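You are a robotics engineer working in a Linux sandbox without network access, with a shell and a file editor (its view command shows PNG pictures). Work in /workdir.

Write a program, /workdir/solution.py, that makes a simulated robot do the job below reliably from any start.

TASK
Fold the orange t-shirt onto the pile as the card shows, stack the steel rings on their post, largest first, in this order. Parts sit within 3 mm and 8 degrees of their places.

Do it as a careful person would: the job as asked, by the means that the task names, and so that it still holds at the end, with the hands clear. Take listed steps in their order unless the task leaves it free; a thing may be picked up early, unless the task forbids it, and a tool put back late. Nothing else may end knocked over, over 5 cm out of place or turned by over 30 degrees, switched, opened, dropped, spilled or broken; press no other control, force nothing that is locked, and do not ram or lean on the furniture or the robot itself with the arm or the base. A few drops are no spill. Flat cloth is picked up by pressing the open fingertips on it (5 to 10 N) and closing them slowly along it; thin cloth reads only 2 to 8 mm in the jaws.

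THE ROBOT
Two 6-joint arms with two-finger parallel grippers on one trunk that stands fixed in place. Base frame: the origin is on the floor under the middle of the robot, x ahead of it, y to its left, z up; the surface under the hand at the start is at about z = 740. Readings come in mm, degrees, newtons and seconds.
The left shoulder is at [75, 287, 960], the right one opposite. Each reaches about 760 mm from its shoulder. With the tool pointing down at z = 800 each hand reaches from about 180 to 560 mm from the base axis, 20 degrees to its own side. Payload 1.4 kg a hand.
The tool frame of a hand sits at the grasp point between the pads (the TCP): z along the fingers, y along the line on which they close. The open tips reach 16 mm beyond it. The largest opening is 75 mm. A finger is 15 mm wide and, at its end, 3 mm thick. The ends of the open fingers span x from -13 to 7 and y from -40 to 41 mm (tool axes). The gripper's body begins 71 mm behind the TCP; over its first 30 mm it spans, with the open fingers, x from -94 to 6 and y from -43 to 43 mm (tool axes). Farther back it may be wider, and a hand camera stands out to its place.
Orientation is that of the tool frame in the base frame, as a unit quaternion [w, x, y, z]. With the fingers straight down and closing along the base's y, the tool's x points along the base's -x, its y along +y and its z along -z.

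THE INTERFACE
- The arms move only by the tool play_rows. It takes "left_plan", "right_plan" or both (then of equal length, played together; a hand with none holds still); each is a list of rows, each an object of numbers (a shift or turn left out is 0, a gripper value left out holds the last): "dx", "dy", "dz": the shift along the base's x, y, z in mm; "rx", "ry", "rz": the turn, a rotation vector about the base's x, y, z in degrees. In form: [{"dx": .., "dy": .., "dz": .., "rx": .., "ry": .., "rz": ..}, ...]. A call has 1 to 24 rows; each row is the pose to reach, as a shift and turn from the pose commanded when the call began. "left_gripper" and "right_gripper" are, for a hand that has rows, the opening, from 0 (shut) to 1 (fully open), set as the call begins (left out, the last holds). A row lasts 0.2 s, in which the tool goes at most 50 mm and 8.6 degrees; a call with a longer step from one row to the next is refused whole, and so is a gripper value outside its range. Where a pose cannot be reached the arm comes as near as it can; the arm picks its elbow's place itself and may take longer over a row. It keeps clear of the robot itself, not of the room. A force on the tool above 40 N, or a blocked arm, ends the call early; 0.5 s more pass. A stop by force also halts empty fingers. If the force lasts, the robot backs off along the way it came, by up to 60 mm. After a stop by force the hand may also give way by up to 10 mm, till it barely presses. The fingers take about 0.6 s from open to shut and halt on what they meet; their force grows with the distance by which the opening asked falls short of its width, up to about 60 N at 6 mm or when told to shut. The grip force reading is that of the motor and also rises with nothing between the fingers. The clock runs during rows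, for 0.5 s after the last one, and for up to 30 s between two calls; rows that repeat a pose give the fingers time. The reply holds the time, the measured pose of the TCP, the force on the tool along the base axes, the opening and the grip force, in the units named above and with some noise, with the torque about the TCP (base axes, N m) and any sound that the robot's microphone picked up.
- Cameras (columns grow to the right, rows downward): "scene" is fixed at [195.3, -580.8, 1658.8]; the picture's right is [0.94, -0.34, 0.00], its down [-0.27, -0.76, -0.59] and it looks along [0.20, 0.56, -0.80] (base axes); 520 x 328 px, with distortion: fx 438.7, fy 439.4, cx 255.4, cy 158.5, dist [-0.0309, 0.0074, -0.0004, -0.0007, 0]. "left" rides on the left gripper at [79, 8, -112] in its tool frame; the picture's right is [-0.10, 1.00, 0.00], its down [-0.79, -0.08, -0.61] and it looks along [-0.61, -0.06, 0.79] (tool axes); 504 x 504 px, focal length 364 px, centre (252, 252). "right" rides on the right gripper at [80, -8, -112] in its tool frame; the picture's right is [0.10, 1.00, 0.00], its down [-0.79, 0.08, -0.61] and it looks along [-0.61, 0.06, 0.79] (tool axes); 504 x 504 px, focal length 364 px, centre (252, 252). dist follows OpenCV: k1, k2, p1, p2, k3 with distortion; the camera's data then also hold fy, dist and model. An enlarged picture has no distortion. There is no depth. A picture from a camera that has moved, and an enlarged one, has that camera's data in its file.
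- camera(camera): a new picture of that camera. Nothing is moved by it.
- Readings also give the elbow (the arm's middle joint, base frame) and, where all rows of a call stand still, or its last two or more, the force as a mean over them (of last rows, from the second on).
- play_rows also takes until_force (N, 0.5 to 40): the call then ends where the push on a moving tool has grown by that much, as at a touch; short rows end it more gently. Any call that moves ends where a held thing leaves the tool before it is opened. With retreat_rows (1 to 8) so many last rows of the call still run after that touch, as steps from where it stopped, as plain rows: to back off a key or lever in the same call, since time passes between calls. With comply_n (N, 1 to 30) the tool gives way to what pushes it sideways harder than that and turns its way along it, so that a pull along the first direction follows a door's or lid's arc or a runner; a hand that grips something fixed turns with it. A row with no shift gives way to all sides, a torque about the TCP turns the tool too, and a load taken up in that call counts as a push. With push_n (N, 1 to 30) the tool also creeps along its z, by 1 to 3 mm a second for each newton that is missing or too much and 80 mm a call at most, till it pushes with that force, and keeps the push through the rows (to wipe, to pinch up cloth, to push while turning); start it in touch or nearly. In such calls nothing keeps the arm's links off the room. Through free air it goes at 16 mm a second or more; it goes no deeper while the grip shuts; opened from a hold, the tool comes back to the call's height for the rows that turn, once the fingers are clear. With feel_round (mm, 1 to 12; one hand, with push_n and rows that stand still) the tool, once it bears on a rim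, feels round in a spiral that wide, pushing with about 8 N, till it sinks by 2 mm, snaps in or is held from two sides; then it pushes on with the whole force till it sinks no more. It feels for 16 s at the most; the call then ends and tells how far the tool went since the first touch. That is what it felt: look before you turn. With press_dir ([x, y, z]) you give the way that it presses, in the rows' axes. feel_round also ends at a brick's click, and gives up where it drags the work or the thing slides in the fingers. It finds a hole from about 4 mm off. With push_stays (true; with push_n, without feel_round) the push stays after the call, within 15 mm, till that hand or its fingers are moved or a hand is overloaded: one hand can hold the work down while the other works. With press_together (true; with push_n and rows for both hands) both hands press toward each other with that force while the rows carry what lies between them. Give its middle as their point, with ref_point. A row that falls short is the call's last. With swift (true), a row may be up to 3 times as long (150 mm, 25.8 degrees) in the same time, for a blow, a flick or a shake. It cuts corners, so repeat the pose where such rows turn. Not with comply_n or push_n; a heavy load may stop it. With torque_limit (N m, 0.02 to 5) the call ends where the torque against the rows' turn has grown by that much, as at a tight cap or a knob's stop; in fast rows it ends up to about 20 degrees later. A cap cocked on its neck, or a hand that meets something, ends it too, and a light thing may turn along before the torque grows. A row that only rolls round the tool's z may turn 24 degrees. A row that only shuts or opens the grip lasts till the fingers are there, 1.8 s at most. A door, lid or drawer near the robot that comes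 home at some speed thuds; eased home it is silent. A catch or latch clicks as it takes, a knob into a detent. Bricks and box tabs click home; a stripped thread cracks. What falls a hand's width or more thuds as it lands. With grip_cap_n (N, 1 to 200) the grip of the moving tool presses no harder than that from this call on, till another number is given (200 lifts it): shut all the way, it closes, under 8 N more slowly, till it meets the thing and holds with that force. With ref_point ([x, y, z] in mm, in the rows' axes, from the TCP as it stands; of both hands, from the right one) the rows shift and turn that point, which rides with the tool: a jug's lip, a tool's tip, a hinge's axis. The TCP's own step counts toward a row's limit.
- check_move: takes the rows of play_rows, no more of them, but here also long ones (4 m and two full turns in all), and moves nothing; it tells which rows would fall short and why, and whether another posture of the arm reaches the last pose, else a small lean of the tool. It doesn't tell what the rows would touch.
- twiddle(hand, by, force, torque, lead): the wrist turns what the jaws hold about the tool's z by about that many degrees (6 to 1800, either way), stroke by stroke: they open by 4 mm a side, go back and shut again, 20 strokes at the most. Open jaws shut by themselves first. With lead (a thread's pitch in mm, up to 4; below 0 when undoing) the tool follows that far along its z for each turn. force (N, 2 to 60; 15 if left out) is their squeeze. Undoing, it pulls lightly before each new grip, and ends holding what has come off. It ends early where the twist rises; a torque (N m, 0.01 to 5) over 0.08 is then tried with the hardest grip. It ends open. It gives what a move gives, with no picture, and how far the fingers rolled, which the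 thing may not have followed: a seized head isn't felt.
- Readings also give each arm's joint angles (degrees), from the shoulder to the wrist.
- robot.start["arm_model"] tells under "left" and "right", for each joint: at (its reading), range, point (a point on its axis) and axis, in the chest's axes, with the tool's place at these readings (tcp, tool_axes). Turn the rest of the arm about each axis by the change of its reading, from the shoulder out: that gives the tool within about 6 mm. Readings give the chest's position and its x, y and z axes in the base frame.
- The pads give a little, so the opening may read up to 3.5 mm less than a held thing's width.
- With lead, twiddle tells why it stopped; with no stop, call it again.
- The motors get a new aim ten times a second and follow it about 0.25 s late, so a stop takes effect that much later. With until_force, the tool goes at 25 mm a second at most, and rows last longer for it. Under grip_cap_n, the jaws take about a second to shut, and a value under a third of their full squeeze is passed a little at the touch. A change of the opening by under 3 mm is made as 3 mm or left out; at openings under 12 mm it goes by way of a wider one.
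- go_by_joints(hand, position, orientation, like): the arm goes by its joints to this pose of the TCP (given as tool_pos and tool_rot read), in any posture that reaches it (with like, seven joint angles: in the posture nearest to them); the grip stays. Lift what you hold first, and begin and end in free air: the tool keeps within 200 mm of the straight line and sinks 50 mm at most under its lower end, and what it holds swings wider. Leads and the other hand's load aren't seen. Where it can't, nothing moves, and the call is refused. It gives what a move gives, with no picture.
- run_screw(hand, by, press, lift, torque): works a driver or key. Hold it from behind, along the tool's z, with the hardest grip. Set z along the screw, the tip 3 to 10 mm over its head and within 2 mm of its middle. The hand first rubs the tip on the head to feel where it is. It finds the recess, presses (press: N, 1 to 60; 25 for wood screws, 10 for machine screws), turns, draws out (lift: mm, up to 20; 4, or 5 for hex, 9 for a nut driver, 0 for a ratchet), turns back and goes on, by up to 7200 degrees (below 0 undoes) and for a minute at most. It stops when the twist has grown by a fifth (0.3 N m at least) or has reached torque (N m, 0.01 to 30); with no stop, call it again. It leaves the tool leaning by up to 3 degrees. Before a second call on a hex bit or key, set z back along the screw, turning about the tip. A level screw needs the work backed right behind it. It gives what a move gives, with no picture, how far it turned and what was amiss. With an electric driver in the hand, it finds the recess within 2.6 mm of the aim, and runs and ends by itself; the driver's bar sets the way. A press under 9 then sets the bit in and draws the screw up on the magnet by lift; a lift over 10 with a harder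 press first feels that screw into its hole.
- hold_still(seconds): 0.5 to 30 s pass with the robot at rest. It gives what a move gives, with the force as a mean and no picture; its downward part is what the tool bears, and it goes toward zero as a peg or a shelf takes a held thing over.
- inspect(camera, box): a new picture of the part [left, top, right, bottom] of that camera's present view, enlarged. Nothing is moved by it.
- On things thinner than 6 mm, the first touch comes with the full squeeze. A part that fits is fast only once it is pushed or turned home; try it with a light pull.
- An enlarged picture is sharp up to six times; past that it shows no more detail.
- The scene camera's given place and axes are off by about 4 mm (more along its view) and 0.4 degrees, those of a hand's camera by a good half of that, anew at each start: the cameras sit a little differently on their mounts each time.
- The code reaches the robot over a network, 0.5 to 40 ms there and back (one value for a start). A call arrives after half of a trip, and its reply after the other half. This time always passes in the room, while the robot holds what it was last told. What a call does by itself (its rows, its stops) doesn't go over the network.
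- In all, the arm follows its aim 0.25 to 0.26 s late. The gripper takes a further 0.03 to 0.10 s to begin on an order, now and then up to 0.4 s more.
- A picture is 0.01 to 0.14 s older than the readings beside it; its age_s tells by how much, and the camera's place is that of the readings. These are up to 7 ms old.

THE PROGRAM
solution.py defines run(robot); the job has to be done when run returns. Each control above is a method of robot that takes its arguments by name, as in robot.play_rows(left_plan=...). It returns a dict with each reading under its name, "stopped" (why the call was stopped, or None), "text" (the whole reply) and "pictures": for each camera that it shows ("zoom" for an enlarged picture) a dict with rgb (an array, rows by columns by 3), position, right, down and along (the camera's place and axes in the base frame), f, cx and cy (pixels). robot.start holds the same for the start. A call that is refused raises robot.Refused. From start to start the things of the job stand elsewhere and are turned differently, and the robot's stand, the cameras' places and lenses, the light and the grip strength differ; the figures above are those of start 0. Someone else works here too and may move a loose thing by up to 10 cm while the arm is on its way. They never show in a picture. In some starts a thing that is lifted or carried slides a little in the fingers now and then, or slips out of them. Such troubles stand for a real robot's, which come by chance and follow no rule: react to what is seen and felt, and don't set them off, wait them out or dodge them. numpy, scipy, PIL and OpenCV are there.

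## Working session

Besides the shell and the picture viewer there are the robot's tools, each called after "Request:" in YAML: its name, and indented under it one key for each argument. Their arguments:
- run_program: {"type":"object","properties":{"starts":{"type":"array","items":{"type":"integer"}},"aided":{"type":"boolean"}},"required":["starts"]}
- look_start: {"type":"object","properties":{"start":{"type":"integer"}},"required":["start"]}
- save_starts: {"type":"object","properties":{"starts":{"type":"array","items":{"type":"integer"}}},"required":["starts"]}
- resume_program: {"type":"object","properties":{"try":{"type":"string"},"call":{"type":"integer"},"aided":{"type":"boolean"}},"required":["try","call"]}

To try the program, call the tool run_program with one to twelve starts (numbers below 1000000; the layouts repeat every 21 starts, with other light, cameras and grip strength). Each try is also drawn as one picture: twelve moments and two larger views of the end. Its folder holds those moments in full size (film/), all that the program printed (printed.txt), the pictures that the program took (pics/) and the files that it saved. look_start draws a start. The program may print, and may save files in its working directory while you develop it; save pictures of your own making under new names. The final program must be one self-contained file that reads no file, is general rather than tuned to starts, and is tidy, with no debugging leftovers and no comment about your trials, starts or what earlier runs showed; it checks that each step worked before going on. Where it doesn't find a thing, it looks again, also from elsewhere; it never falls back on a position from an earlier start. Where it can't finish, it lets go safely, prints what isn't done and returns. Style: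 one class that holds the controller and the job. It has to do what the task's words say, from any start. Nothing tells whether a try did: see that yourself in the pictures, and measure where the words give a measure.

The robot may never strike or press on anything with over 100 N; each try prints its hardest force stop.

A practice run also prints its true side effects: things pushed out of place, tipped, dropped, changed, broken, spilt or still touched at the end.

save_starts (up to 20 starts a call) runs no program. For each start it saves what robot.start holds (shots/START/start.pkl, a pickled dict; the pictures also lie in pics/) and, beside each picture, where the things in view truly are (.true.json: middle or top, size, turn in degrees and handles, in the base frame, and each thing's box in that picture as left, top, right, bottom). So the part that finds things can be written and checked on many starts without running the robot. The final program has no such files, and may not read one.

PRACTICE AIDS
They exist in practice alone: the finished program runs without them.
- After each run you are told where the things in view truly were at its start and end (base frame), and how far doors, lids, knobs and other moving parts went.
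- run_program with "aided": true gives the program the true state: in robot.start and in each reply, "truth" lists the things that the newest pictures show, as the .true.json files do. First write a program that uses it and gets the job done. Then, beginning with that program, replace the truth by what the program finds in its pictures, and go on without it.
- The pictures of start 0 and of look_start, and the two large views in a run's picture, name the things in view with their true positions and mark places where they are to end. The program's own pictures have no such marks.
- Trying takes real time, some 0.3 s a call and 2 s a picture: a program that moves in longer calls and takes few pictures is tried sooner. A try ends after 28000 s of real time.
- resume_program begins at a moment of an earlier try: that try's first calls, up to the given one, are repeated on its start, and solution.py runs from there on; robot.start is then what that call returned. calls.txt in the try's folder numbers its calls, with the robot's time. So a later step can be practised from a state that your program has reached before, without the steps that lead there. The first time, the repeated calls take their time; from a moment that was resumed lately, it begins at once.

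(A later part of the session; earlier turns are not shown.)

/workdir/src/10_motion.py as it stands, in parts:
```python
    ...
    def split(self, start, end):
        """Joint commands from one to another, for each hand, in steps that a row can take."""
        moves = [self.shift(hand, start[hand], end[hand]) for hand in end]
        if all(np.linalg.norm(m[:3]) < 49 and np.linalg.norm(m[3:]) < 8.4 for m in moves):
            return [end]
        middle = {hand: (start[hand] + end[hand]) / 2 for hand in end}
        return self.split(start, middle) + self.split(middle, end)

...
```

```bash
cd /workdir; for d in runs/031_start*; do echo "== $d"; grep -E "short|held|lifted|hang|laid \[|freed|UNFIN|STOP|Trace|Error" $d/log.txt | cut -c1-220; done
```

```text
== runs/031_start1512
{'short': 40, 'bite': 42, 'tilt': 10, 'slide': 0.6, 'lean': 0, 'low': 26, 'force': 4}
  held [[44.0, 20.0], [91.0, -71.0], [1.0, 6.0]] [[4, -47, 17], [42, 90, 2], [307, -70, 20], [327, 46, 10], [414, -22, 2]] top 30.0
  laid [[187, -58, 46], [202, 81, 23], [145, -54, 10], [160, 67, 6], [246, -1, 2]] top 54.0
  freed [[266, -59, 4], [249, 97, 27], [145, -54, 11], [160, 67, 7], [246, -1, 2]] top 48.0
  held [[31.0, 8.0], [60.0, -75.0], [1.0, 3.0]] [[29, 61, 2], [8, -62, 5], [105, 44, 9], [76, -72, 7], [2, 1, 2]] top 46.0
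  lifted [[38, 63, 66], [16, -64, 70], [108, 46, 10], [78, -72, 7], [3, 4, 2]] top 106.0
  hang [[-92, 98, 228], [-105, -44, 247], [44, 140, 11], [-71, 130, 8], [-17, 224, 2]] top 271.0
  laid [[67, 83, 57], [60, -57, 65], [46, 138, 12], [-71, 130, 8], [-17, 224, 2]] top 98.0
  freed [[71, 87, 61], [79, -52, 63], [46, 138, 11], [-71, 130, 7], [-17, 224, 2]] top 92.0
== runs/031_start1786
{'short': 28, 'bite': 42, 'tilt': 22, 'slide': 0.6, 'lean': 0, 'low': 26, 'force': 8}
  held [[43.0, 23.0], [39.0, -53.0], [3.0, 14.0]] [[27, -61, 11], [32, 59, 9], [347, -32, 28], [359, 7, 20], [421, -8, 2]] top 39.0
  laid [[226, -42, 38], [208, 78, 31], [188, -12, 15], [191, 31, 17], [249, 19, 2]] top 54.0
  freed [[270, -43, 18], [267, 89, 17], [187, -14, 17], [190, 30, 19], [250, 17, 2]] top 39.0
STOP 114 stopped in row 1 (right hand): the force on the tool passed its limit at 40 N (the readings are from after the stop); the commanded pose is now the measured one
STOP 115 stopped in row 2 (left hand): the force on the tool passed its limit at 40 N (the readings are from after the stop); the commanded pose is now the measured one
  held [[18.0, 14.0], [64.0, -57.0], [4.0, 14.0]] [[17, 67, 11], [-1, -58, 2], [93, 30, 17], [81, -15, 14], [24, -1, 2]] top 38.0
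  lifted [[12, 69, 73], [-8, -75, 70], [90, 29, 17], [79, -15, 14], [20, -1, 2]] top 96.0
  hang [[-108, 71, 242], [-123, -83, 239], [16, 146, 21], [-28, 157, 13], [-19, 216, 2]] top 265.0
  laid [[57, 70, 63], [45, -86, 71], [18, 146, 21], [-28, 156, 12], [-19, 216, 2]] top 96.0
  freed [[60, 72, 54], [34, -71, 84], [17, 146, 20], [-28, 156, 13], [-19, 216, 2]] top 97.0
== runs/031_start1808
{'short': 40, 'bite': 54, 'tilt': 16, 'slide': 0.6, 'lean': 0, 'low': 26, 'force': 8}
  held [[54.0, 34.0], [67.0, -58.0], [8.0, 6.0]] [[28, -56, 11], [42, 78, 8], [355, -8, 43], [354, -1, 18], [425, -3, 2]] top 47.0
  laid [[218, -85, 34], [211, 39, 28], [213, -60, 18], [208, -40, 11], [277, -45, 2]] top 49.0
  freed [[219, -83, 49], [209, 40, 34], [213, -59, 22], [208, -39, 13], [278, -44, 2]] top 60.0
  corner [33.  70.2]  corner [  1.  -51.2]STOP 105 stopped in row 1 (left hand): the force on the tool passed its limit at 40 N (the readings are from after the stop); the commanded pose is now the measured one
  held [[51.0, 46.0], [66.0, -50.0], [6.0, 5.0]] [[43, 52, 14], [44, -52, 11], [85, 33, 18], [86, 12, 9], [31, 16, 3]] top 43.0
  lifted [[52, 55, 77], [48, -54, 71], [84, 35, 41], [79, 11, 28], [45, 17, 69]] top 106.0
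  hang [[-121, 52, 231], [-124, -64, 239], [-85, 18, 177], [-112, -3, 176], [-125, 12, 226]] top 259.0
NOTE 119 {'right hand out of reach, approached as far as the arm can': "row 4 (row 4: the arm would meet the robot's body; short by 11.0 mm and 0.0 degrees)"}
  laid [[-121, 49, 190], [-124, -64, 208], [-72, 16, 135], [-102, -8, 135], [-123, 10, 188]] top 221.0
  freed [[-142, 17, 130], [-36, -122, 67], [-48, 13, 73], [-72, -34, 85], [-145, -12, 118]] top 149.0
== runs/031_start1831
{'short': 28, 'bite': 54, 'tilt': 10, 'slide': 0.6, 'lean': 0, 'low': 34, 'force': 4}
  held [[40.0, 22.0], [84.0, -56.0], [3.0, 11.0]] [[26, -60, 7], [40, 78, 8], [350, -30, 31], [350, 26, 14], [426, -4, 2]] top 34.0
  laid [[235, -62, 31], [232, 75, 28], [205, -37, 13], [200, 26, 10], [275, -3, 2]] top 49.0
  freed [[288, -61, 23], [259, 73, 23], [204, -36, 15], [199, 27, 12], [275, -3, 2]] top 40.0
  corner [-12.   76.5]  corner [ -1.  -63.5]STOP 113 stopped in row 1 (left hand): the held thing left the tool; the commanded pose is now the measured one
  held [[37.0, 50.0], [78.0, -52.0], [1.0, 11.0]] [[33, 62, 25], [49, -58, 32], [90, 39, 16], [88, -26, 12], [27, 3, 6]] top 46.0
  lifted [[42, 64, 90], [57, -60, 90], [84, 35, 24], [92, -31, 35], [29, -13, 37]] top 103.0
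  hang [[-96, 63, 241], [-111, -64, 249], [-133, 11, 131], [-88, -47, 171], [-114, -78, 179]] top 262.0
  laid [[62, 57, 87], [60, -70, 96], [-19, 25, 82], [13, -49, 56], [20, -78, 79]] top 111.0
  freed [[109, 50, 64], [125, -36, 48], [-20, 26, 82], [12, -49, 59], [22, -76, 80]] top 111.0
== runs/031_start1853
{'short': 40, 'bite': 42, 'tilt': 22, 'slide': 0.6, 'lean': 20, 'low': 34, 'force': 4}
  held [[32.0, 29.0], [69.0, -60.0], [1.0, 3.0]] [[23, -51, 9], [38, 73, 2], [358, -21, 27], [329, 62, 11], [417, 2, 2]] top 29.0
  laid [[209, -44, 34], [209, 82, 25], [197, -16, 10], [170, 73, 5], [252, 7, 2]] top 52.0
  freed [[266, -29, 20], [229, 81, 26], [196, -16, 14], [170, 74, 7], [253, 7, 2]] top 44.0
  corner [ 9.  75.1]  corner [ -8.  -65.1]STOP 119 stopped in row 1 (right hand): the force on the tool passed its limit at 40 N (the readings are from after the stop); the commanded pose is now the measured one
STOP 120 stopped in row 2 (left hand): the force on the tool passed its limit at 45 N (the readings are from after the stop); the commanded pose is now the measured one
  corner [ 7.  80.1]STOP 130 stopped in row 1 (left hand): the force on the tool passed its limit at 40 N (the readings are from after the stop); the commanded pose is now the measured one
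STOP 131 stopped in row 1 (left hand): the force on the tool passed its limit at 40 N (the readings are from after the stop); the commanded pose is now the measured one
STOP 132 stopped in row 2 (left hand): the force on the tool passed its limit at 40 N (the readings are from after the stop); the commanded pose is now the measured one
  held [[40.0, 26.0], [77.0, -66.0], [-3.0, 1.0]] [[2, 44, 2], [28, -60, 11], [75, 34, 15], [89, -60, 6], [18, 17, 2]] top 40.0
  lifted [[8, 66, 31], [35, -63, 71], [67, 33, 21], [85, -60, 13], [11, 13, 12]] top 93.0
  hang [[-150, 48, 193], [-106, -63, 247], [9, 161, 15], [-82, 127, 11], [-18, 209, 2]] top 272.0
  laid [[10, 32, 86], [63, -65, 69], [9, 160, 15], [-82, 127, 12], [-19, 209, 2]] top 100.0
  freed [[73, 13, 65], [62, -65, 47], [9, 160, 15], [-82, 126, 12], [-19, 209, 2]] top 97.0
== runs/031_start1876
{'short': 28, 'bite': 42, 'tilt': 16, 'slide': 0.6, 'lean': 20, 'low': 34, 'force': 8}
  held [[53.0, 24.0], [72.0, -38.0], [5.0, 13.0]] [[26, -54, 9], [45, 89, 8], [345, -20, 38], [354, 0, 19], [419, -9, 2]] top 41.0
  laid [[231, -54, 33], [227, 88, 28], [201, -8, 25], [206, 15, 16], [267, 12, 2]] top 54.0
  freed [[280, -41, 24], [235, 80, 39], [200, -8, 28], [206, 15, 17], [266, 12, 2]] top 44.0
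  held [[40.0, 79.0], [60.0, -36.0], [3.0, 10.0]] [[31, 56, 26], [38, -31, 12], [106, 30, 28], [102, -1, 12], [42, -3, 2]] top 40.0
  lifted [[43, 57, 90], [47, -61, 53], [107, 31, 30], [103, -1, 13], [43, -3, 2]] top 100.0
  hang [[-103, 46, 251], [-116, -74, 191], [20, 154, 27], [-11, 154, 11], [-3, 213, 2]] top 263.0
  laid [[74, 50, 91], [31, -74, 67], [22, 153, 26], [-12, 154, 12], [-3, 213, 2]] top 114.0
  freed [[98, 32, 51], [21, -83, 46], [22, 153, 26], [-12, 154, 12], [-3, 213, 2]] top 106.0
== runs/031_start1898
{'short': 40, 'bite': 54, 'tilt': 10, 'slide': 1.0, 'lean': 20, 'low': 26, 'force': 8}
  held [[42.0, 18.0], [76.0, -57.0], [3.0, 12.0]] [[19, -61, 11], [43, 79, 16], [339, 9, 46], [353, 0, 21], [417, -16, 2]] top 50.0
  laid [[214, -58, 37], [208, 78, 33], [192, 11, 28], [197, 12, 14], [258, -3, 2]] top 55.0
  freed [[264, -52, 21], [228, 85, 32], [189, 12, 34], [197, 13, 16], [258, -3, 2]] top 52.0
  held [[51.0, 45.0], [53.0, -55.0], [4.0, 8.0]] [[44, 62, 38], [39, -48, 20], [90, 1, 32], [73, -11, 15], [27, 5, 3]] top 46.0
  lifted [[51, 63, 96], [45, -50, 85], [88, 3, 43], [69, -13, 32], [32, 7, 66]] top 104.0
  hang [[-111, 73, 234], [-124, -50, 234], [-82, 0, 156], [-105, -13, 172], [-118, 13, 212]] top 252.0
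  laid [[61, 66, 88], [53, -50, 84], [-19, 8, 60], [6, -17, 58], [43, 7, 77]] top 101.0
  freed [[109, 39, 56], [101, -42, 53], [-22, 9, 61], [4, -17, 61], [61, 7, 62]] top 98.0
== runs/031_start1922
{'short': 28, 'bite': 54, 'tilt': 22, 'slide': 1.0, 'lean': 20, 'low': 26, 'force': 4}
  held [[50.0, 33.0], [67.0, -53.0], [2.0, 13.0]] [[32, -61, 12], [51, 64, 10], [334, -67, 22], [341, 48, 14], [429, -7, 2]] top 28.0
  laid [[215, -73, 38], [212, 53, 33], [156, -67, 10], [164, 52, 9], [247, -11, 2]] top 51.0
  freed [[264, -67, 24], [250, 56, 19], [155, -67, 11], [164, 52, 10], [247, -11, 2]] top 51.0
  corner [50.  68.1]  corner [  9.  -58.1]STOP 120 stopped in row 1 (right hand): the force on the tool passed its limit at 40 N (the readings are from after the stop); the commanded pose is now the measured one
  held [[74.0, 58.0], [70.0, -46.0], [1.0, 12.0]] [[54, 63, 15], [52, -59, 23], [139, 54, 10], [125, -61, 9], [49, 4, 2]] top 43.0
  lifted [[60, 64, 72], [55, -58, 84], [129, 52, 14], [117, -65, 18], [40, 0, 27]] top 102.0
  hang [[-143, 43, 237], [-124, -65, 253], [-131, 9, 109], [-101, -86, 161], [-126, -123, 152]] top 270.0
  laid [[23, 47, 82], [48, -67, 82], [-69, 10, 61], [-37, -96, 74], [-43, -132, 59]] top 103.0
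  freed [[41, 24, 88], [71, -53, 54], [-72, 9, 62], [-53, -99, 71], [-66, -139, 44]] top 95.0
== runs/031_start1944
{'short': 40, 'bite': 42, 'tilt': 16, 'slide': 1.0, 'lean': -15, 'low': 26, 'force': 4}
  held [[38.0, 19.0], [64.0, -39.0], [5.0, 11.0]] [[17, -33, 13], [35, 56, 10], [350, -27, 33], [364, 0, 14], [418, -13, 2]] top 39.0
  laid [[190, -30, 33], [184, 62, 34], [168, -10, 15], [178, 17, 9], [232, 8, 2]] top 55.0
  freed [[250, -15, 17], [215, 76, 23], [166, -11, 18], [178, 17, 10], [232, 8, 2]] top 56.0
  corner [-9.  59.1]  corner [ -8.  -56.1]STOP 116 stopped in row 1 (left hand): the force on the tool passed its limit at 40 N (the readings are from after the stop); the commanded pose is now the measured one
  held [[40.0, 37.0], [62.0, -50.0], [2.0, 8.0]] [[20, 40, 17], [39, -50, 22], [100, 22, 18], [81, -2, 11], [34, 14, 2]] top 48.0
  lifted [[19, 31, 65], [43, -53, 85], [93, 18, 18], [76, -8, 19], [25, 7, 23]] top 99.0
  hang [[-116, 25, 218], [-93, -50, 249], [-117, 13, 107], [-115, -11, 135], [-99, -97, 139]] top 263.0
  laid [[56, 29, 60], [73, -43, 76], [-26, 26, 82], [4, -4, 82], [-8, -99, 79]] top 103.0
  freed [[59, 34, 59], [110, -13, 54], [-31, 25, 80], [-5, -5, 79], [-20, -103, 78]] top 104.0
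== runs/031_start1967
{'short': 28, 'bite': 42, 'tilt': 10, 'slide': 1.0, 'lean': -15, 'low': 34, 'force': 8}
  corner [ 3.  86.7]  corner [ -9.  -79.7]STOP 66 stopped in row 2 (left hand): the force on the tool passed its limit at 49 N (the readings are from after the stop); the commanded pose is now the measured one
  held [[-6.0, 17.0], [90.0, -68.0], [-1.0, 8.0]] [[20, -76, 10], [-7, 60, 7], [344, -10, 45], [337, -32, 16], [415, -9, 2]] top 46.0
  laid [[238, -135, 29], [72, -184, 3], [227, -72, 34], [222, -85, 15], [288, -46, 2]] top 50.0
  freed [[268, -123, 37], [73, -185, 3], [227, -72, 34], [221, -85, 15], [288, -45, 2]] top 48.0
  corner [-7.  82.7]  corner [ -2.  -73.7]STOP 108 stopped in row 1 (left hand): the force on the tool passed its limit at 40 N (the readings are from after the stop); the commanded pose is now the measured one
STOP 109 stopped in row 2 (left hand): the force on the tool passed its limit at 50 N (the readings are from after the stop); the commanded pose is now the measured one
  corner [25.  75.7]STOP 120 stopped in row 1 (left hand): the held thing left the tool; the commanded pose is now the measured one
  held [[62.0, 30.0], [69.0, -62.0], [-2.0, 8.0]] [[62, 59, 14], [270, 54, 3], [87, 17, 29], [95, 14, 12], [28, 0, 4]] top 44.0
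  lifted [[71, 63, 82], [268, 51, 3], [87, 23, 50], [88, 19, 32], [39, 2, 76]] top 95.0
  hang [[-114, 45, 318], [-67, 90, 71], [-38, -46, 203], [-86, 5, 237], [-133, -18, 286]] top 325.0
  laid [[60, 36, 96], [-68, 82, 43], [25, -21, 42], [28, -6, 54], [38, -25, 87]] top 107.0
  freed [[124, 23, 61], [-68, 82, 43], [25, -21, 42], [28, -6, 54], [88, -37, 43]] top 95.0
== runs/031_start1992
{'short': 40, 'bite': 54, 'tilt': 22, 'slide': 1.0, 'lean': -15, 'low': 34, 'force': 8}
  held [[36.0, 35.0], [87.0, -81.0], [3.0, -0.0]] [[26, -64, 11], [39, 80, 12], [334, -64, 21], [322, 51, 15], [421, -9, 2]] top 27.0
  laid [[189, -89, 36], [192, 57, 34], [143, -80, 10], [141, 38, 11], [230, -33, 2]] top 51.0
  freed [[251, -82, 22], [233, 54, 22], [142, -81, 11], [141, 39, 12], [230, -33, 2]] top 40.0
  held [[70.0, 65.0], [84.0, -66.0], [4.0, -0.0]] [[50, 83, 18], [52, -69, 19], [129, 61, 11], [123, -54, 11], [46, 19, 5]] top 37.0
  lifted [[56, 91, 70], [60, -70, 82], [119, 60, 16], [119, -59, 17], [40, 5, 26]] top 100.0
  hang [[-139, 92, 215], [-141, -76, 255], [-173, 15, 134], [-113, -57, 161], [-124, -113, 146]] top 273.0
  laid [[7, 86, 67], [26, -85, 90], [-35, 45, 72], [-39, -60, 71], [-62, -115, 55]] top 108.0
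  freed [[15, 84, 69], [86, -87, 56], [-36, 45, 71], [-46, -60, 73], [-68, -113, 51]] top 92.0
== runs/031_start2014
{'short': 28, 'bite': 54, 'tilt': 16, 'slide': 1.0, 'lean': -15, 'low': 34, 'force': 4}
  held [[54.0, 39.0], [66.0, -61.0], [3.0, 9.0]] [[36, -72, 9], [52, 70, 11], [345, -65, 21], [344, 55, 10], [434, 0, 2]] top 27.0
  laid [[228, -74, 31], [220, 67, 31], [177, -64, 11], [174, 58, 5], [263, -1, 2]] top 48.0
  freed [[274, -70, 25], [247, 67, 25], [177, -64, 12], [175, 58, 7], [263, -1, 2]] top 49.0
  corner [-4.  64.8]  corner [ -8.  -61.3]STOP 110 stopped in row 1 (right hand): the force on the tool passed its limit at 40 N (the readings are from after the stop); the commanded pose is now the measured one
  held [[39.0, 40.0], [64.0, -54.0], [2.0, 8.0]] [[33, 64, 22], [35, -53, 29], [107, 55, 10], [94, -63, 5], [20, 0, 2]] top 43.0
  lifted [[27, 62, 85], [37, -58, 89], [89, 48, 14], [87, -70, 21], [16, -16, 35]] top 99.0
  hang [[-133, 53, 243], [-119, -58, 247], [-140, -8, 111], [-103, -93, 162], [-128, -95, 176]] top 257.0
  laid [[21, 63, 85], [38, -59, 91], [-63, 7, 85], [-6, -89, 65], [0, -91, 71]] top 103.0
  freed [[67, 64, 58], [79, -40, 54], [-69, 8, 84], [-15, -91, 70], [-8, -94, 79]] top 95.0
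```

```bash
cd /workdir; cat grid.py; python3 grid.py 031 res0 4 1
```

```text
import sys,glob,cv2,numpy as np,re
# grid.py runprefix names(,) cols scale
ds=sorted(glob.glob(f'runs/{sys.argv[1]}*'),key=lambda d:(d.split('_')[0],int(re.search(r'start(\d+)',d).group(1)))); ims=[]; sc=float(sys.argv[4]); cols=int(sys.argv[3])
for d in ds:
    for n in sys.argv[2].split(','):
        for f in sorted(glob.glob(f'{d}/{n}.png')):
            im=cv2.resize(cv2.imread(f),None,fx=sc,fy=sc,interpolation=cv2.INTER_AREA)
            cv2.putText(im,d[5:].replace('start','')+' '+f.split('/')[-1][:-4],(3,14),0,.45,(0,255,0),1); ims.append(im)
H=max(i.shape[0] for i in ims); W=max(i.shape[1] for i in ims)
ims=[np.pad(i,((0,H-i.shape[0]),(0,W-i.shape[1]),(0,0))) for i in ims]
while len(ims)%cols: ims.append(ims[0]*0)
cv2.imwrite('pics/m.png',np.vstack([np.hstack(ims[i:i+cols]) for i in range(0,len(ims),cols)]))
```

View /workdir/pics/m.png

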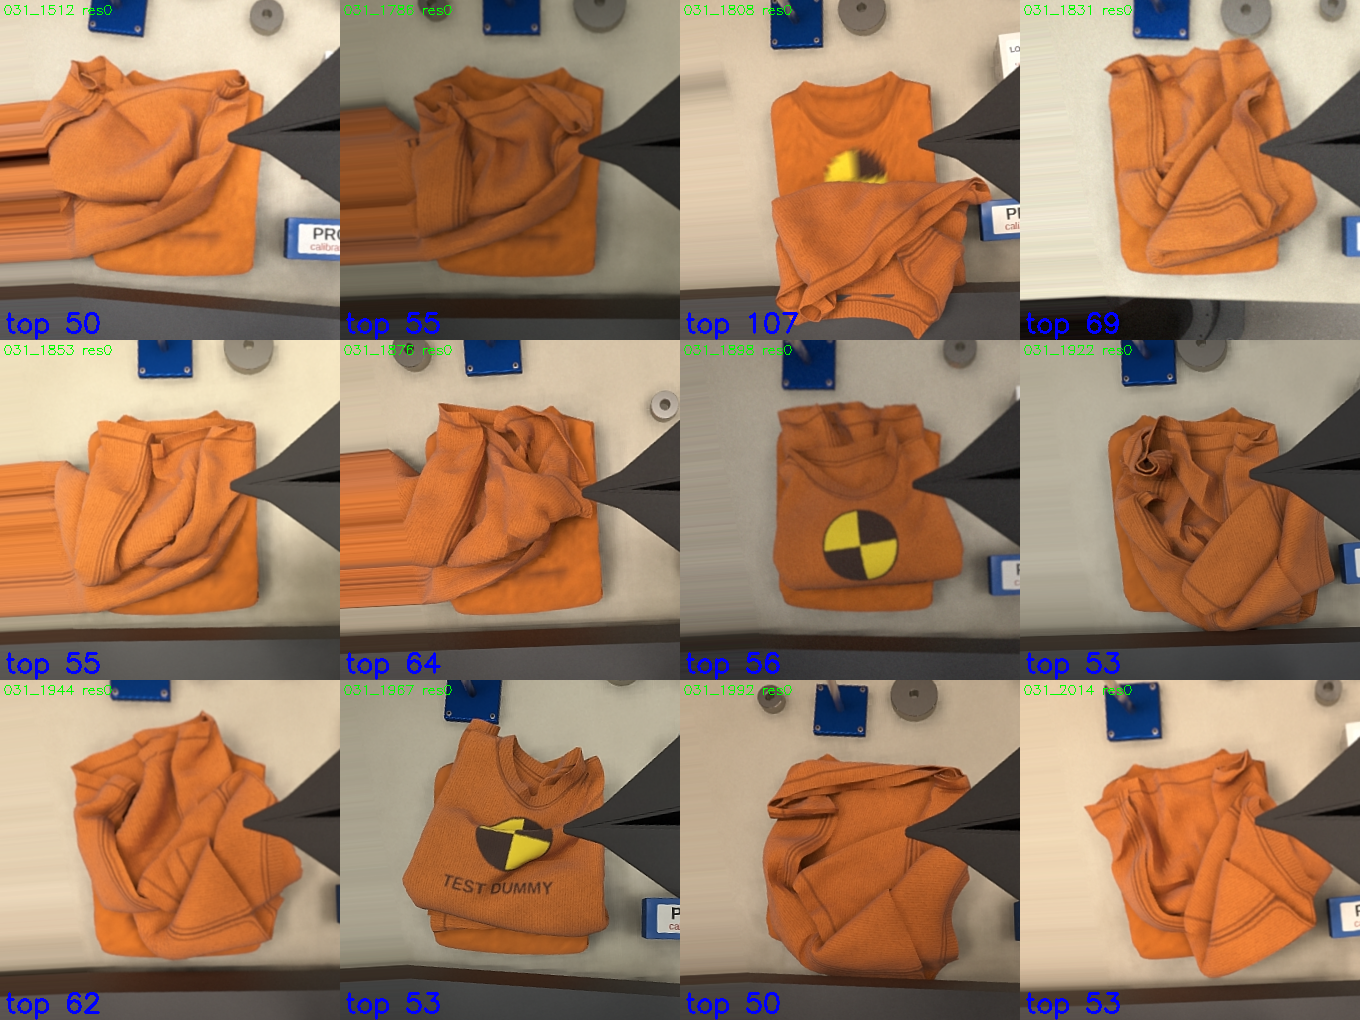

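```bash
cd /workdir; python3 grid.py 031 o5 4 0.72; cp pics/m.png pics/m1.png; python3 grid.py 031 tp 6 0.45; cp pics/m.png pics/m2.png; ls runs/031_start1898
```

```text
calls.txt
ck_hem.pkl
ck_turn.pkl
film
film.png
h0.png
h2.png
h3.png
hp.png
log.txt
o0.png
o1.png
o2.png
o3.png
o4.png
o5.png
pics
printed.txt
rec.pkl
res0.png
res1.png
res2.png
res3.png
side.png
solution.py
t0.png
t1.png
t2.png
t3.png
tl.png
tm.png
tp.png
v001_pright.pkl
v002_pright.pkl
v003_scene.pkl
v004_left.pkl
v005_left.pkl
v006_left.pkl
v007_left.pkl
v008_left.pkl
v009_left.pkl
v010_left.pkl
v011_hleft.pkl
v012_hright.pkl
v013_hleft.pkl
v014_hright.pkl
v015_hleft.pkl
v016_hright.pkl
v017_left.pkl
v018_left.pkl
v019_tleft.pkl
v020_tright.pkl
v021_tleft.pkl
v022_tright.pkl
v023_right.pkl
v024_right.pkl
v025_right.pkl
v026_right.pkl
```

View /workdir/pics/m1.png

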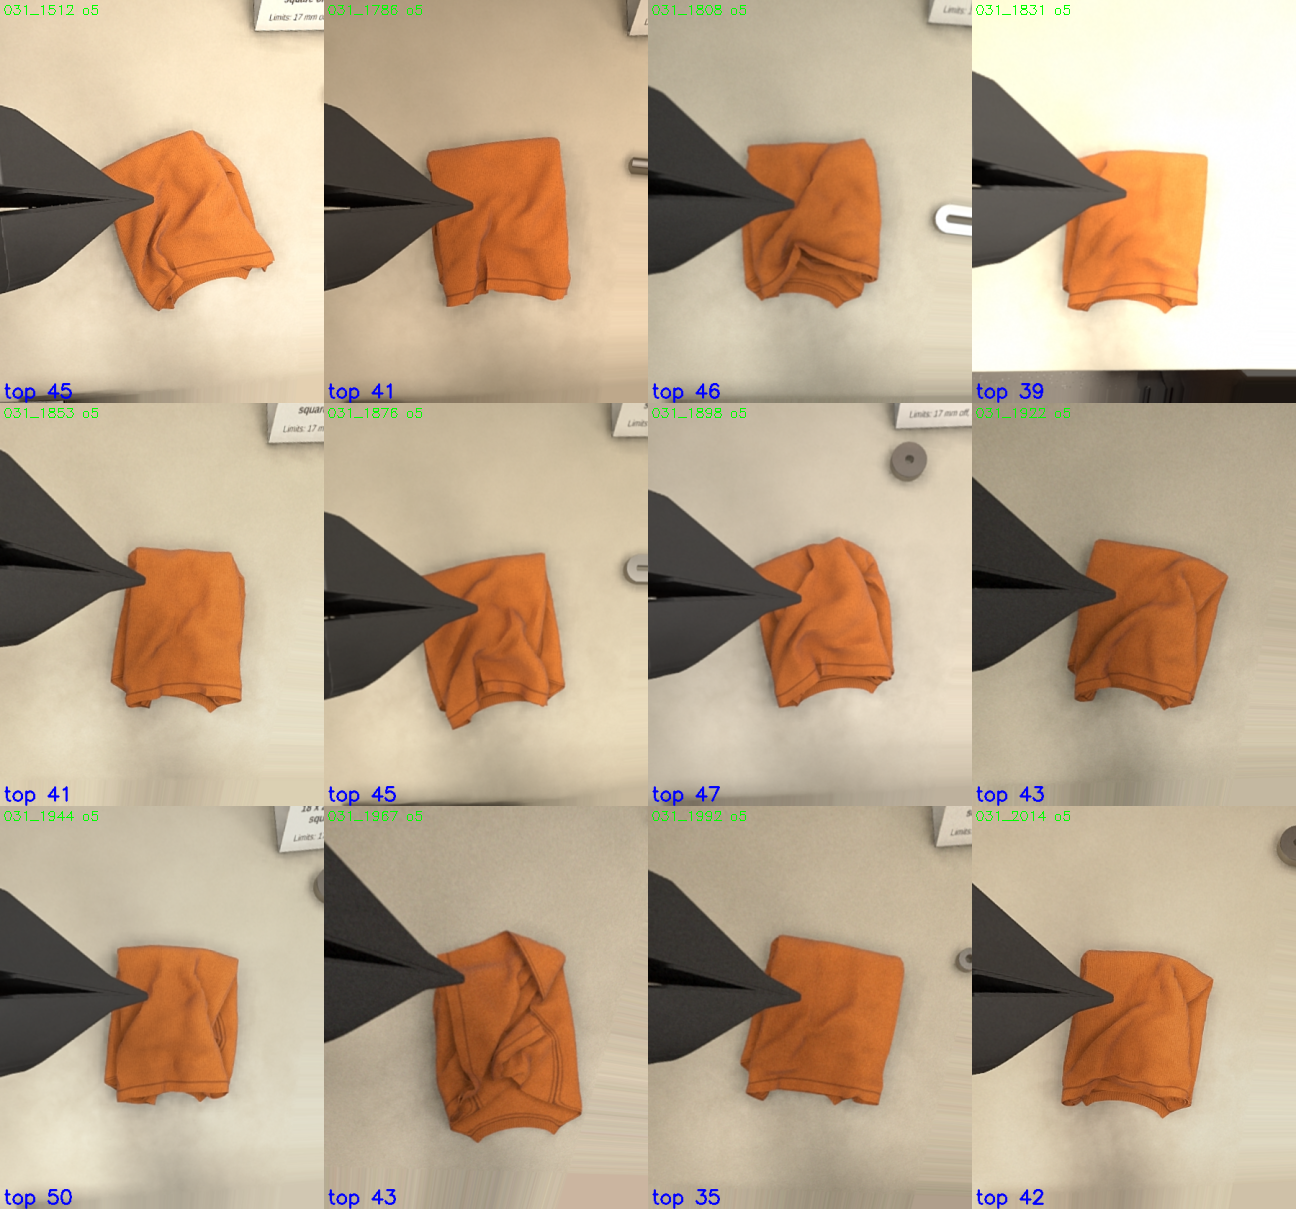

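View /workdir/pics/m2.png

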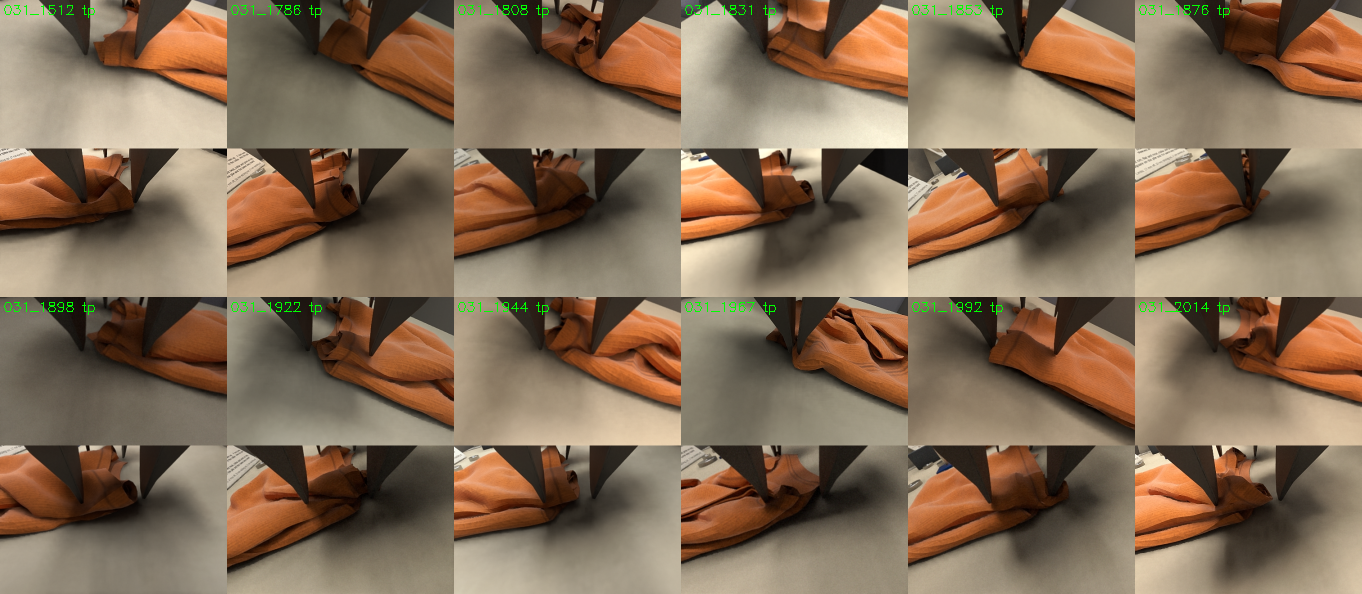

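```bash
cd /workdir; cat > mont2.py <<'E'
import sys,cv2,numpy as np
# mont2.py run starts names scale
run,sts,names,sc=sys.argv[1],sys.argv[2].split(','),sys.argv[3].split(','),float(sys.argv[4])
rows=[]
for s in sts:
    r=[]
    for n in names:
        im=cv2.imread(f'runs/{run}_start{s}/{n}.png')
        if im is None: im=np.zeros((660,504,3),np.uint8)
        if len(sys.argv)>5: im=im[:330] if sys.argv[5]=='a' else im[330:]
        im=cv2.resize(im,None,fx=sc,fy=sc,interpolation=cv2.INTER_AREA); cv2.putText(im,s+' '+n,(3,14),0,.45,(0,255,0),1); r.append(im)
    H=max(i.shape[0] for i in r); rows.append(np.hstack([np.pad(i,((0,H-i.shape[0]),(0,0),(0,0))) for i in r]))
W=max(i.shape[1] for i in rows)
cv2.imwrite('pics/m.png',np.vstack([np.pad(i,((0,0),(0,W-i.shape[1]),(0,0))) for i in rows]))
E
python3 mont2.py 031 1922,2014,1898 tp,t0,tl,tm 0.68; sed -n '/CHECK turn/,$p' runs/031_start2014/log.txt | cut -c1-260 | head -30; for d in src_019 src_020 src_022 src_025 src_027 src_030; do echo $d; grep -A1 -E "def (turn_over|flip|lay|onto|hang|fold_hem|stack|put)" $d/35_fold.py; done
```

```text
CHECK turn 95
  turn (array([293.5, 235.4,  -7.7]), np.float64(213.67599930475254), np.float64(91.33048038248218))
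  corner [-4.  64.3]  corner [ -7.  -53.3]  [104] down [0.0, 0.0] t=164.5 rt=1368 | [314.9 296.4 751.6] e[-5.9 -0.2  2.9] z[ 0.2 -0.5] Fz18.5 o53.8 | [300.6 173.3 757.7] e[-1.6 -7.1  2.1] z[0.3 0.4] Fz9.3 o54.2
  corner [-4.  64.8]  corner [ -8.  -61.3]STOP 110 stopped in row 1 (right hand): the force on the tool passed its limit at 40 N (the readings are from after the stop); the commanded pose is now the measured one
  [111] shut t=167.1 rt=1429 | [340.8 293.6 748.9] e[-5.8  0.4  2. ] z[ 0.2 -0.5] Fz6.4 o4.4 | [326.4 177.  756.5] e[-1.5  0.   1.8] z[0.3 0.4] Fz6.4 o7.3
  held [[39.0, 40.0], [64.0, -54.0], [2.0, 8.0]] [[33, 64, 22], [35, -53, 29], [107, 55, 10], [94, -63, 5], [20, 0, 2]] top 43.0
  [114] carried t=168.7 rt=1461 | [336.  292.1 812.8] e[-14.   -2.3  -1.4] z[ 0.1 -0.5] Fz-1.6 o4.4 | [329.1 172.3 818.6] e[-6.  -1.6 -1.6] z[0.3 0.4] Fz-1.4 o7.1
  lifted [[27, 62, 85], [37, -58, 89], [89, 48, 14], [87, -70, 21], [16, -16, 35]] top 99.0
  [117] carried t=171.2 rt=1507 | [376.  290.3 973.5] e[-16.4   1.6  -5.1] z[ 0.3 -0.5] Fz-0.7 o4.4 | [369.8 166.7 974. ] e[-6.4 -1.6 -4.7] z[0.4 0.4] Fz-2.8 o7.1
  [120] carried t=176.6 rt=1594 | [ 175.6 -215.5  974.5] e[-16.    0.9  -4.2] z[ 0.4 -0.6] Fz-1.0 o4.4 | [ 203.8 -341.2  975.9] e[-8.  -5.  -2.7] z[0.4 0.1] Fz1.4 o6.9
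  hang [[-133, 53, 243], [-119, -58, 247], [-140, -8, 111], [-103, -93, 162], [-128, -95, 176]] top 257.0
  [123] carried t=181.8 rt=1699 | [ 326.8 -190.5  814.3] e[-17.6   0.2  -1.7] z[ 0.3 -0.6] Fz0.8 o4.4 | [ 355.8 -315.7  811.8] e[-8.9 -5.2 -4.2] z[0.1 0.5] Fz0.4 o6.7
  [123] laid t=181.8 rt=1699 | [ 326.8 -190.5  814.3] e[-17.6   0.2  -1.7] z[ 0.3 -0.6] Fz0.8 o4.4 | [ 355.8 -315.7  811.8] e[-8.9 -5.2 -4.2] z[0.1 0.5] Fz0.4 o6.7
  laid [[21, 63, 85], [38, -59, 91], [-63, 7, 85], [-6, -89, 65], [0, -91, 71]] top 103.0
  freed [[67, 64, 58], [79, -40, 54], [-69, 8, 84], [-15, -91, 70], [-8, -94, 79]] top 95.0
RESULT rect [[-130, -2], [-40, -145], [89, -73], [61, 102]] own [[67, 64, 58], [79, -40, 54], [-69, 8, 84], [-15, -91, 70], [-8, -94, 79]] top 95.0 pile [ 305. -255.    6.]
  print None
  pat -78 -40 z788 top 51.0 [[-130, -11], [-36, -139], [92, -74], [61, 102]] neck [-5, -101, 72]
  pat -78 40 z785 top 51.0 [[-130, -11], [-36, -139], [92, -74], [61, 102]] neck [-5, -101, 72]
RESULT rect [[-130, -11], [-36, -139], [92, -74], [61, 102]] own [[67, 64, 57], [80, -39, 51], [-61, 5, 71], [-10, -96, 67], [-5, -101, 72]] top 93.0 pile [ 305. -255.    6.]
src_019
    def fold_hem(self, hem):
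        """Lifts the hem, which draws the collar within reach, and lays it on the shoulders."""
--
    def turn_over(self, collar, length):
        """Hangs the packet from its shoulders and lays it on the pile, fold first."""
src_020
    def fold_hem(self, hem):
        """Lifts the hem, which draws the collar within reach, and lays it on the shoulders."""
--
    def turn_over(self, collar, length):
        """Hangs the packet from its shoulders and lays it on the pile, fold first."""
src_022
    def fold_hem(self, hem, half):
        """Lifts the hem, which draws the collar within reach, and lays it on the shoulders."""
--
    def turn_over(self, collar, length, half):
        """Hangs the packet from its shoulders and lays it on the pile, fold first."""
src_025
    def fold_hem(self, hem, half):
        """Lifts the hem, which draws the collar within reach, and lays it on the shoulders."""
--
    def turn_over(self, collar, length, half):
        """Hangs the packet from its shoulders and lays it on the pile, fold first."""
src_027
    def fold_hem(self, hem, half):
        """Lifts the hem, which draws the collar within reach, and lays it on the shoulders."""
--
    def turn_over(self, fold, length, half):
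        """Hangs the packet from its fold and lays it on the pile, collar first."""
src_030
    def fold_hem(self, hem, half):
        """Lifts the hem, which draws the collar within reach, and lays it on the shoulders."""
--
    def turn_over(self, fold, length, half):
        """Hangs the packet from its fold and lays it on the pile, collar first."""
```

View /workdir/pics/m.png

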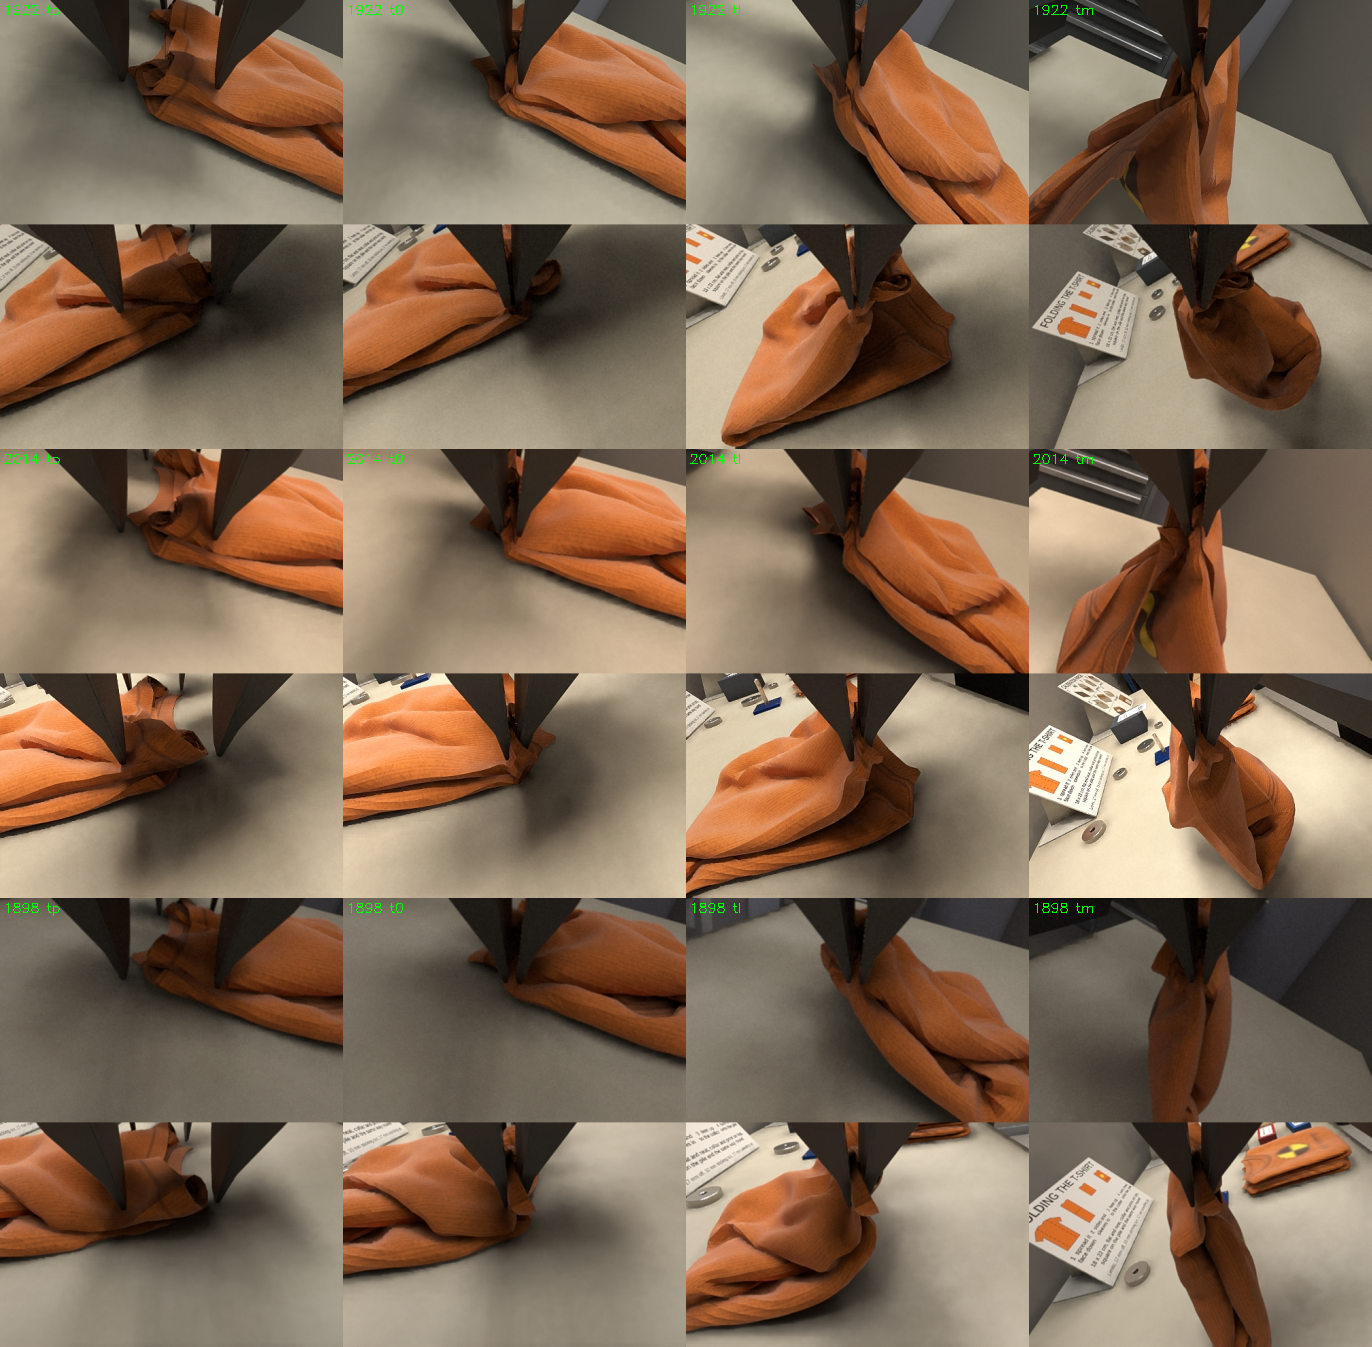

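```bash
cd /workdir; ls runs | sed 's/_start.*//' | uniq -c | tail -16; ls runs/025_*/ | head -40 | tr '\n' ' '; for r in 019 020 021 022 023 024 025 026 027 028 029 030; do echo $r $(ls runs/${r}_start*/res*.png 2>/dev/null | wc -l) $(ls runs/${r}_start*/res*.png 2>/dev/null | head -3); done; sed -n '/def turn_over/,/def ahead/p' src_025/35_fold.py; sed -n '/def turn_over/,/def ahead/p' src_030/35_fold.py
```

```text
      3 016
      8 017
      1 018
     12 019
     12 020
      1 021
     12 022
      1 023
      1 024
     12 025
      1 026
     12 027
     12 028
      1 029
     12 030
     12 031
runs/025_start1008/: calls.txt ck_hem.pkl ck_turn.pkl film film.png h0.png h2.png h3.png hang.png hp.png log.txt o0.png o1.png o2.png o3.png o4.png o5.png pics printed.txt res.png side.png solution.py t0.png t1.png t2.png t3.png tl.png tp.png v001_p0right.pkl v002_p0scene.pkl v003_p0left.pkl v004_p0left.pkl v005_p0left.pkl v006_p0left.pkl v007_p0left.pkl v008_p0left.pkl v009_hleft.pkl v010_hright.pkl v011_hleft.pkl 019 6 runs/019_start321/res.png runs/019_start344/res.png runs/019_start371/res.png
020 15 runs/020_start504/res.png runs/020_start529/res.png runs/020_start547/res.png
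021 0
022 12 runs/022_start1005/res.png runs/022_start756/res.png runs/022_start781/res.png
023 0
024 0
025 12 runs/025_start1008/res.png runs/025_start1030/res.png runs/025_start1052/res.png
026 0
027 12 runs/027_start1260/res.png runs/027_start1282/res.png runs/027_start1304/res.png
028 0
029 0
030 24 runs/030_start1512/res.png runs/030_start1512/res2.png runs/030_start1534/res.png
    def turn_over(self, collar, length, half):
        """Hangs the packet from its shoulders and lays it on the pile, fold first."""
        o = self.o
        width, tilt, inside, force = o['top']
        held = self.take_edge(collar, half, width, tilt, inside, force, 4)
        if held is None:
            return False
        (ends, sides, levels), taken = held, 9 + inside + width * np.cos(np.radians(tilt))
        hang, spread = length - taken, sides + (2, -2)
        self.carry([self.pair(collar, ends + 6 * k, levels + 6 + 22 * k, spread, tilt) for k in (1, 2, 3)], hold=1)
        left = [self.left_behind(hand, collar, 30) for hand in HANDS]
        self.carry([self.pair(collar, ends + (taken - ends) * share + 18, 72 + (hang + 14) * share, spread,
                              tilt + (-25 - tilt) * share) for share in np.linspace(0, 1, 9)[1:]])
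        spread = spread - spread.mean()
        near = -PILE[0] / 2 - o['drag']
        here, there = self.ahead(collar, taken + 18), self.ahead(self.pile, near)
        pitch = vec(np.interp(self.pile[1], (-230, -130), (42, 30)), 29)
        self.carry([self.pair(here + (there - here) * share, 0, hang + 86, spread, -25, 29 + (pitch - 29) * share)
                    for share in (1 - np.cos(np.linspace(0, np.pi, 19)[1:])) / 2], hold=3)
        end = PILE[0] / 2 - taken + o['over']
        last = self.trailing(self.pile, end + 30, 62, spread, 50)
        path = [self.pair(self.pile, near, hang + 86 - k * 14, spread, -25, pitch) for k in (1, 2, 3)]
        path += [self.pair(self.pile, near + (end - near) * (1 - (1 - share) ** 1.6),
                           42 + o['low'] + (hang + 2 - o['low']) * (1 - share) ** 1.15, spread, -25 + (last + 25) * share, pitch)
                 for share in np.linspace(0, 1, 17)[1:]]
        self.carry(path)
        self.let_go(HANDS, self.frame(self.pile)[1][:, 0], o['open'], taken + 10, o['up'])
        return True

    def ahead(self, pose, distance):
    def turn_over(self, fold, length, half):
        """Hangs the packet from its fold and lays it on the pile, collar first."""
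        o = self.o
        width, tilt, inside, low = o['bite'], 5, -4, o['low']
        held = self.take_edge(fold, half, -1, width, tilt, inside, 4, 0.4)
        if held is None:
            return False
        (ends, sides, levels), taken = held, inside + width
        hang, spread, back = length - taken, sides + (2, -2), -taken - 70
        self.carry([self.pair(fold, ends - 4 * k, levels + 6 + 22 * k, spread, tilt) for k in (1, 2, 3)], hold=1)
        self.carry([self.pair(fold, ends - 12 + (back + 12 - ends) * share, 76 + (hang + 10) * share, spread,
                              tilt + (-30 - tilt) * share ** 1.5) for share in np.linspace(0, 1, 10)[1:]])
        spread = spread - spread.mean()
        far, end = 132, 116 - hang + 0.6 * (low - 26)
        here, there = self.ahead(fold, back), self.ahead(self.pile, far)
        pitch = vec(np.interp(self.pile[1], (-230, -130), (42, 30)), 29)
        self.carry([self.pair(here + (there - here) * share, 0, hang + 86, spread, -30, 29 + (pitch - 29) * share)
                    for share in (1 - np.cos(np.linspace(0, np.pi, 19)[1:])) / 2], hold=3)
        path = [self.over_pile(far, height, spread) for height in np.linspace(hang + 86, hang + 32, 5)[1:]]
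        path += [self.over_pile(end + (far - end) * rest ** 1.6, 42 + low + (hang - 10 - low) * rest ** 1.15, spread)
                 for rest in np.linspace(1, 0, 19)[1:]]
        self.carry(path)
        self.let_go(HANDS, 10 * UP, o['open'])
        return True

    def ahead(self, pose, distance):
```

```bash
cd /workdir; python3 grid.py 025 res 6 0.66; cp pics/m.png pics/m1.png; python3 grid.py 030 res 6 0.66; cp pics/m.png pics/m2.png; python3 grid.py 022 res 6 0.66; cp pics/m.png pics/m3.png; python3 - <<'E'
import cv2,numpy as np
ims=[cv2.imread(f'/workdir/pics/m{i}.png') for i in (3,1,2)]
W=max(i.shape[1] for i in ims); cv2.imwrite('/workdir/pics/m.png',np.vstack([np.pad(i,((0,6),(0,W-i.shape[1]),(0,0))) for i in ims]))
E
```

```text
(no output)
```

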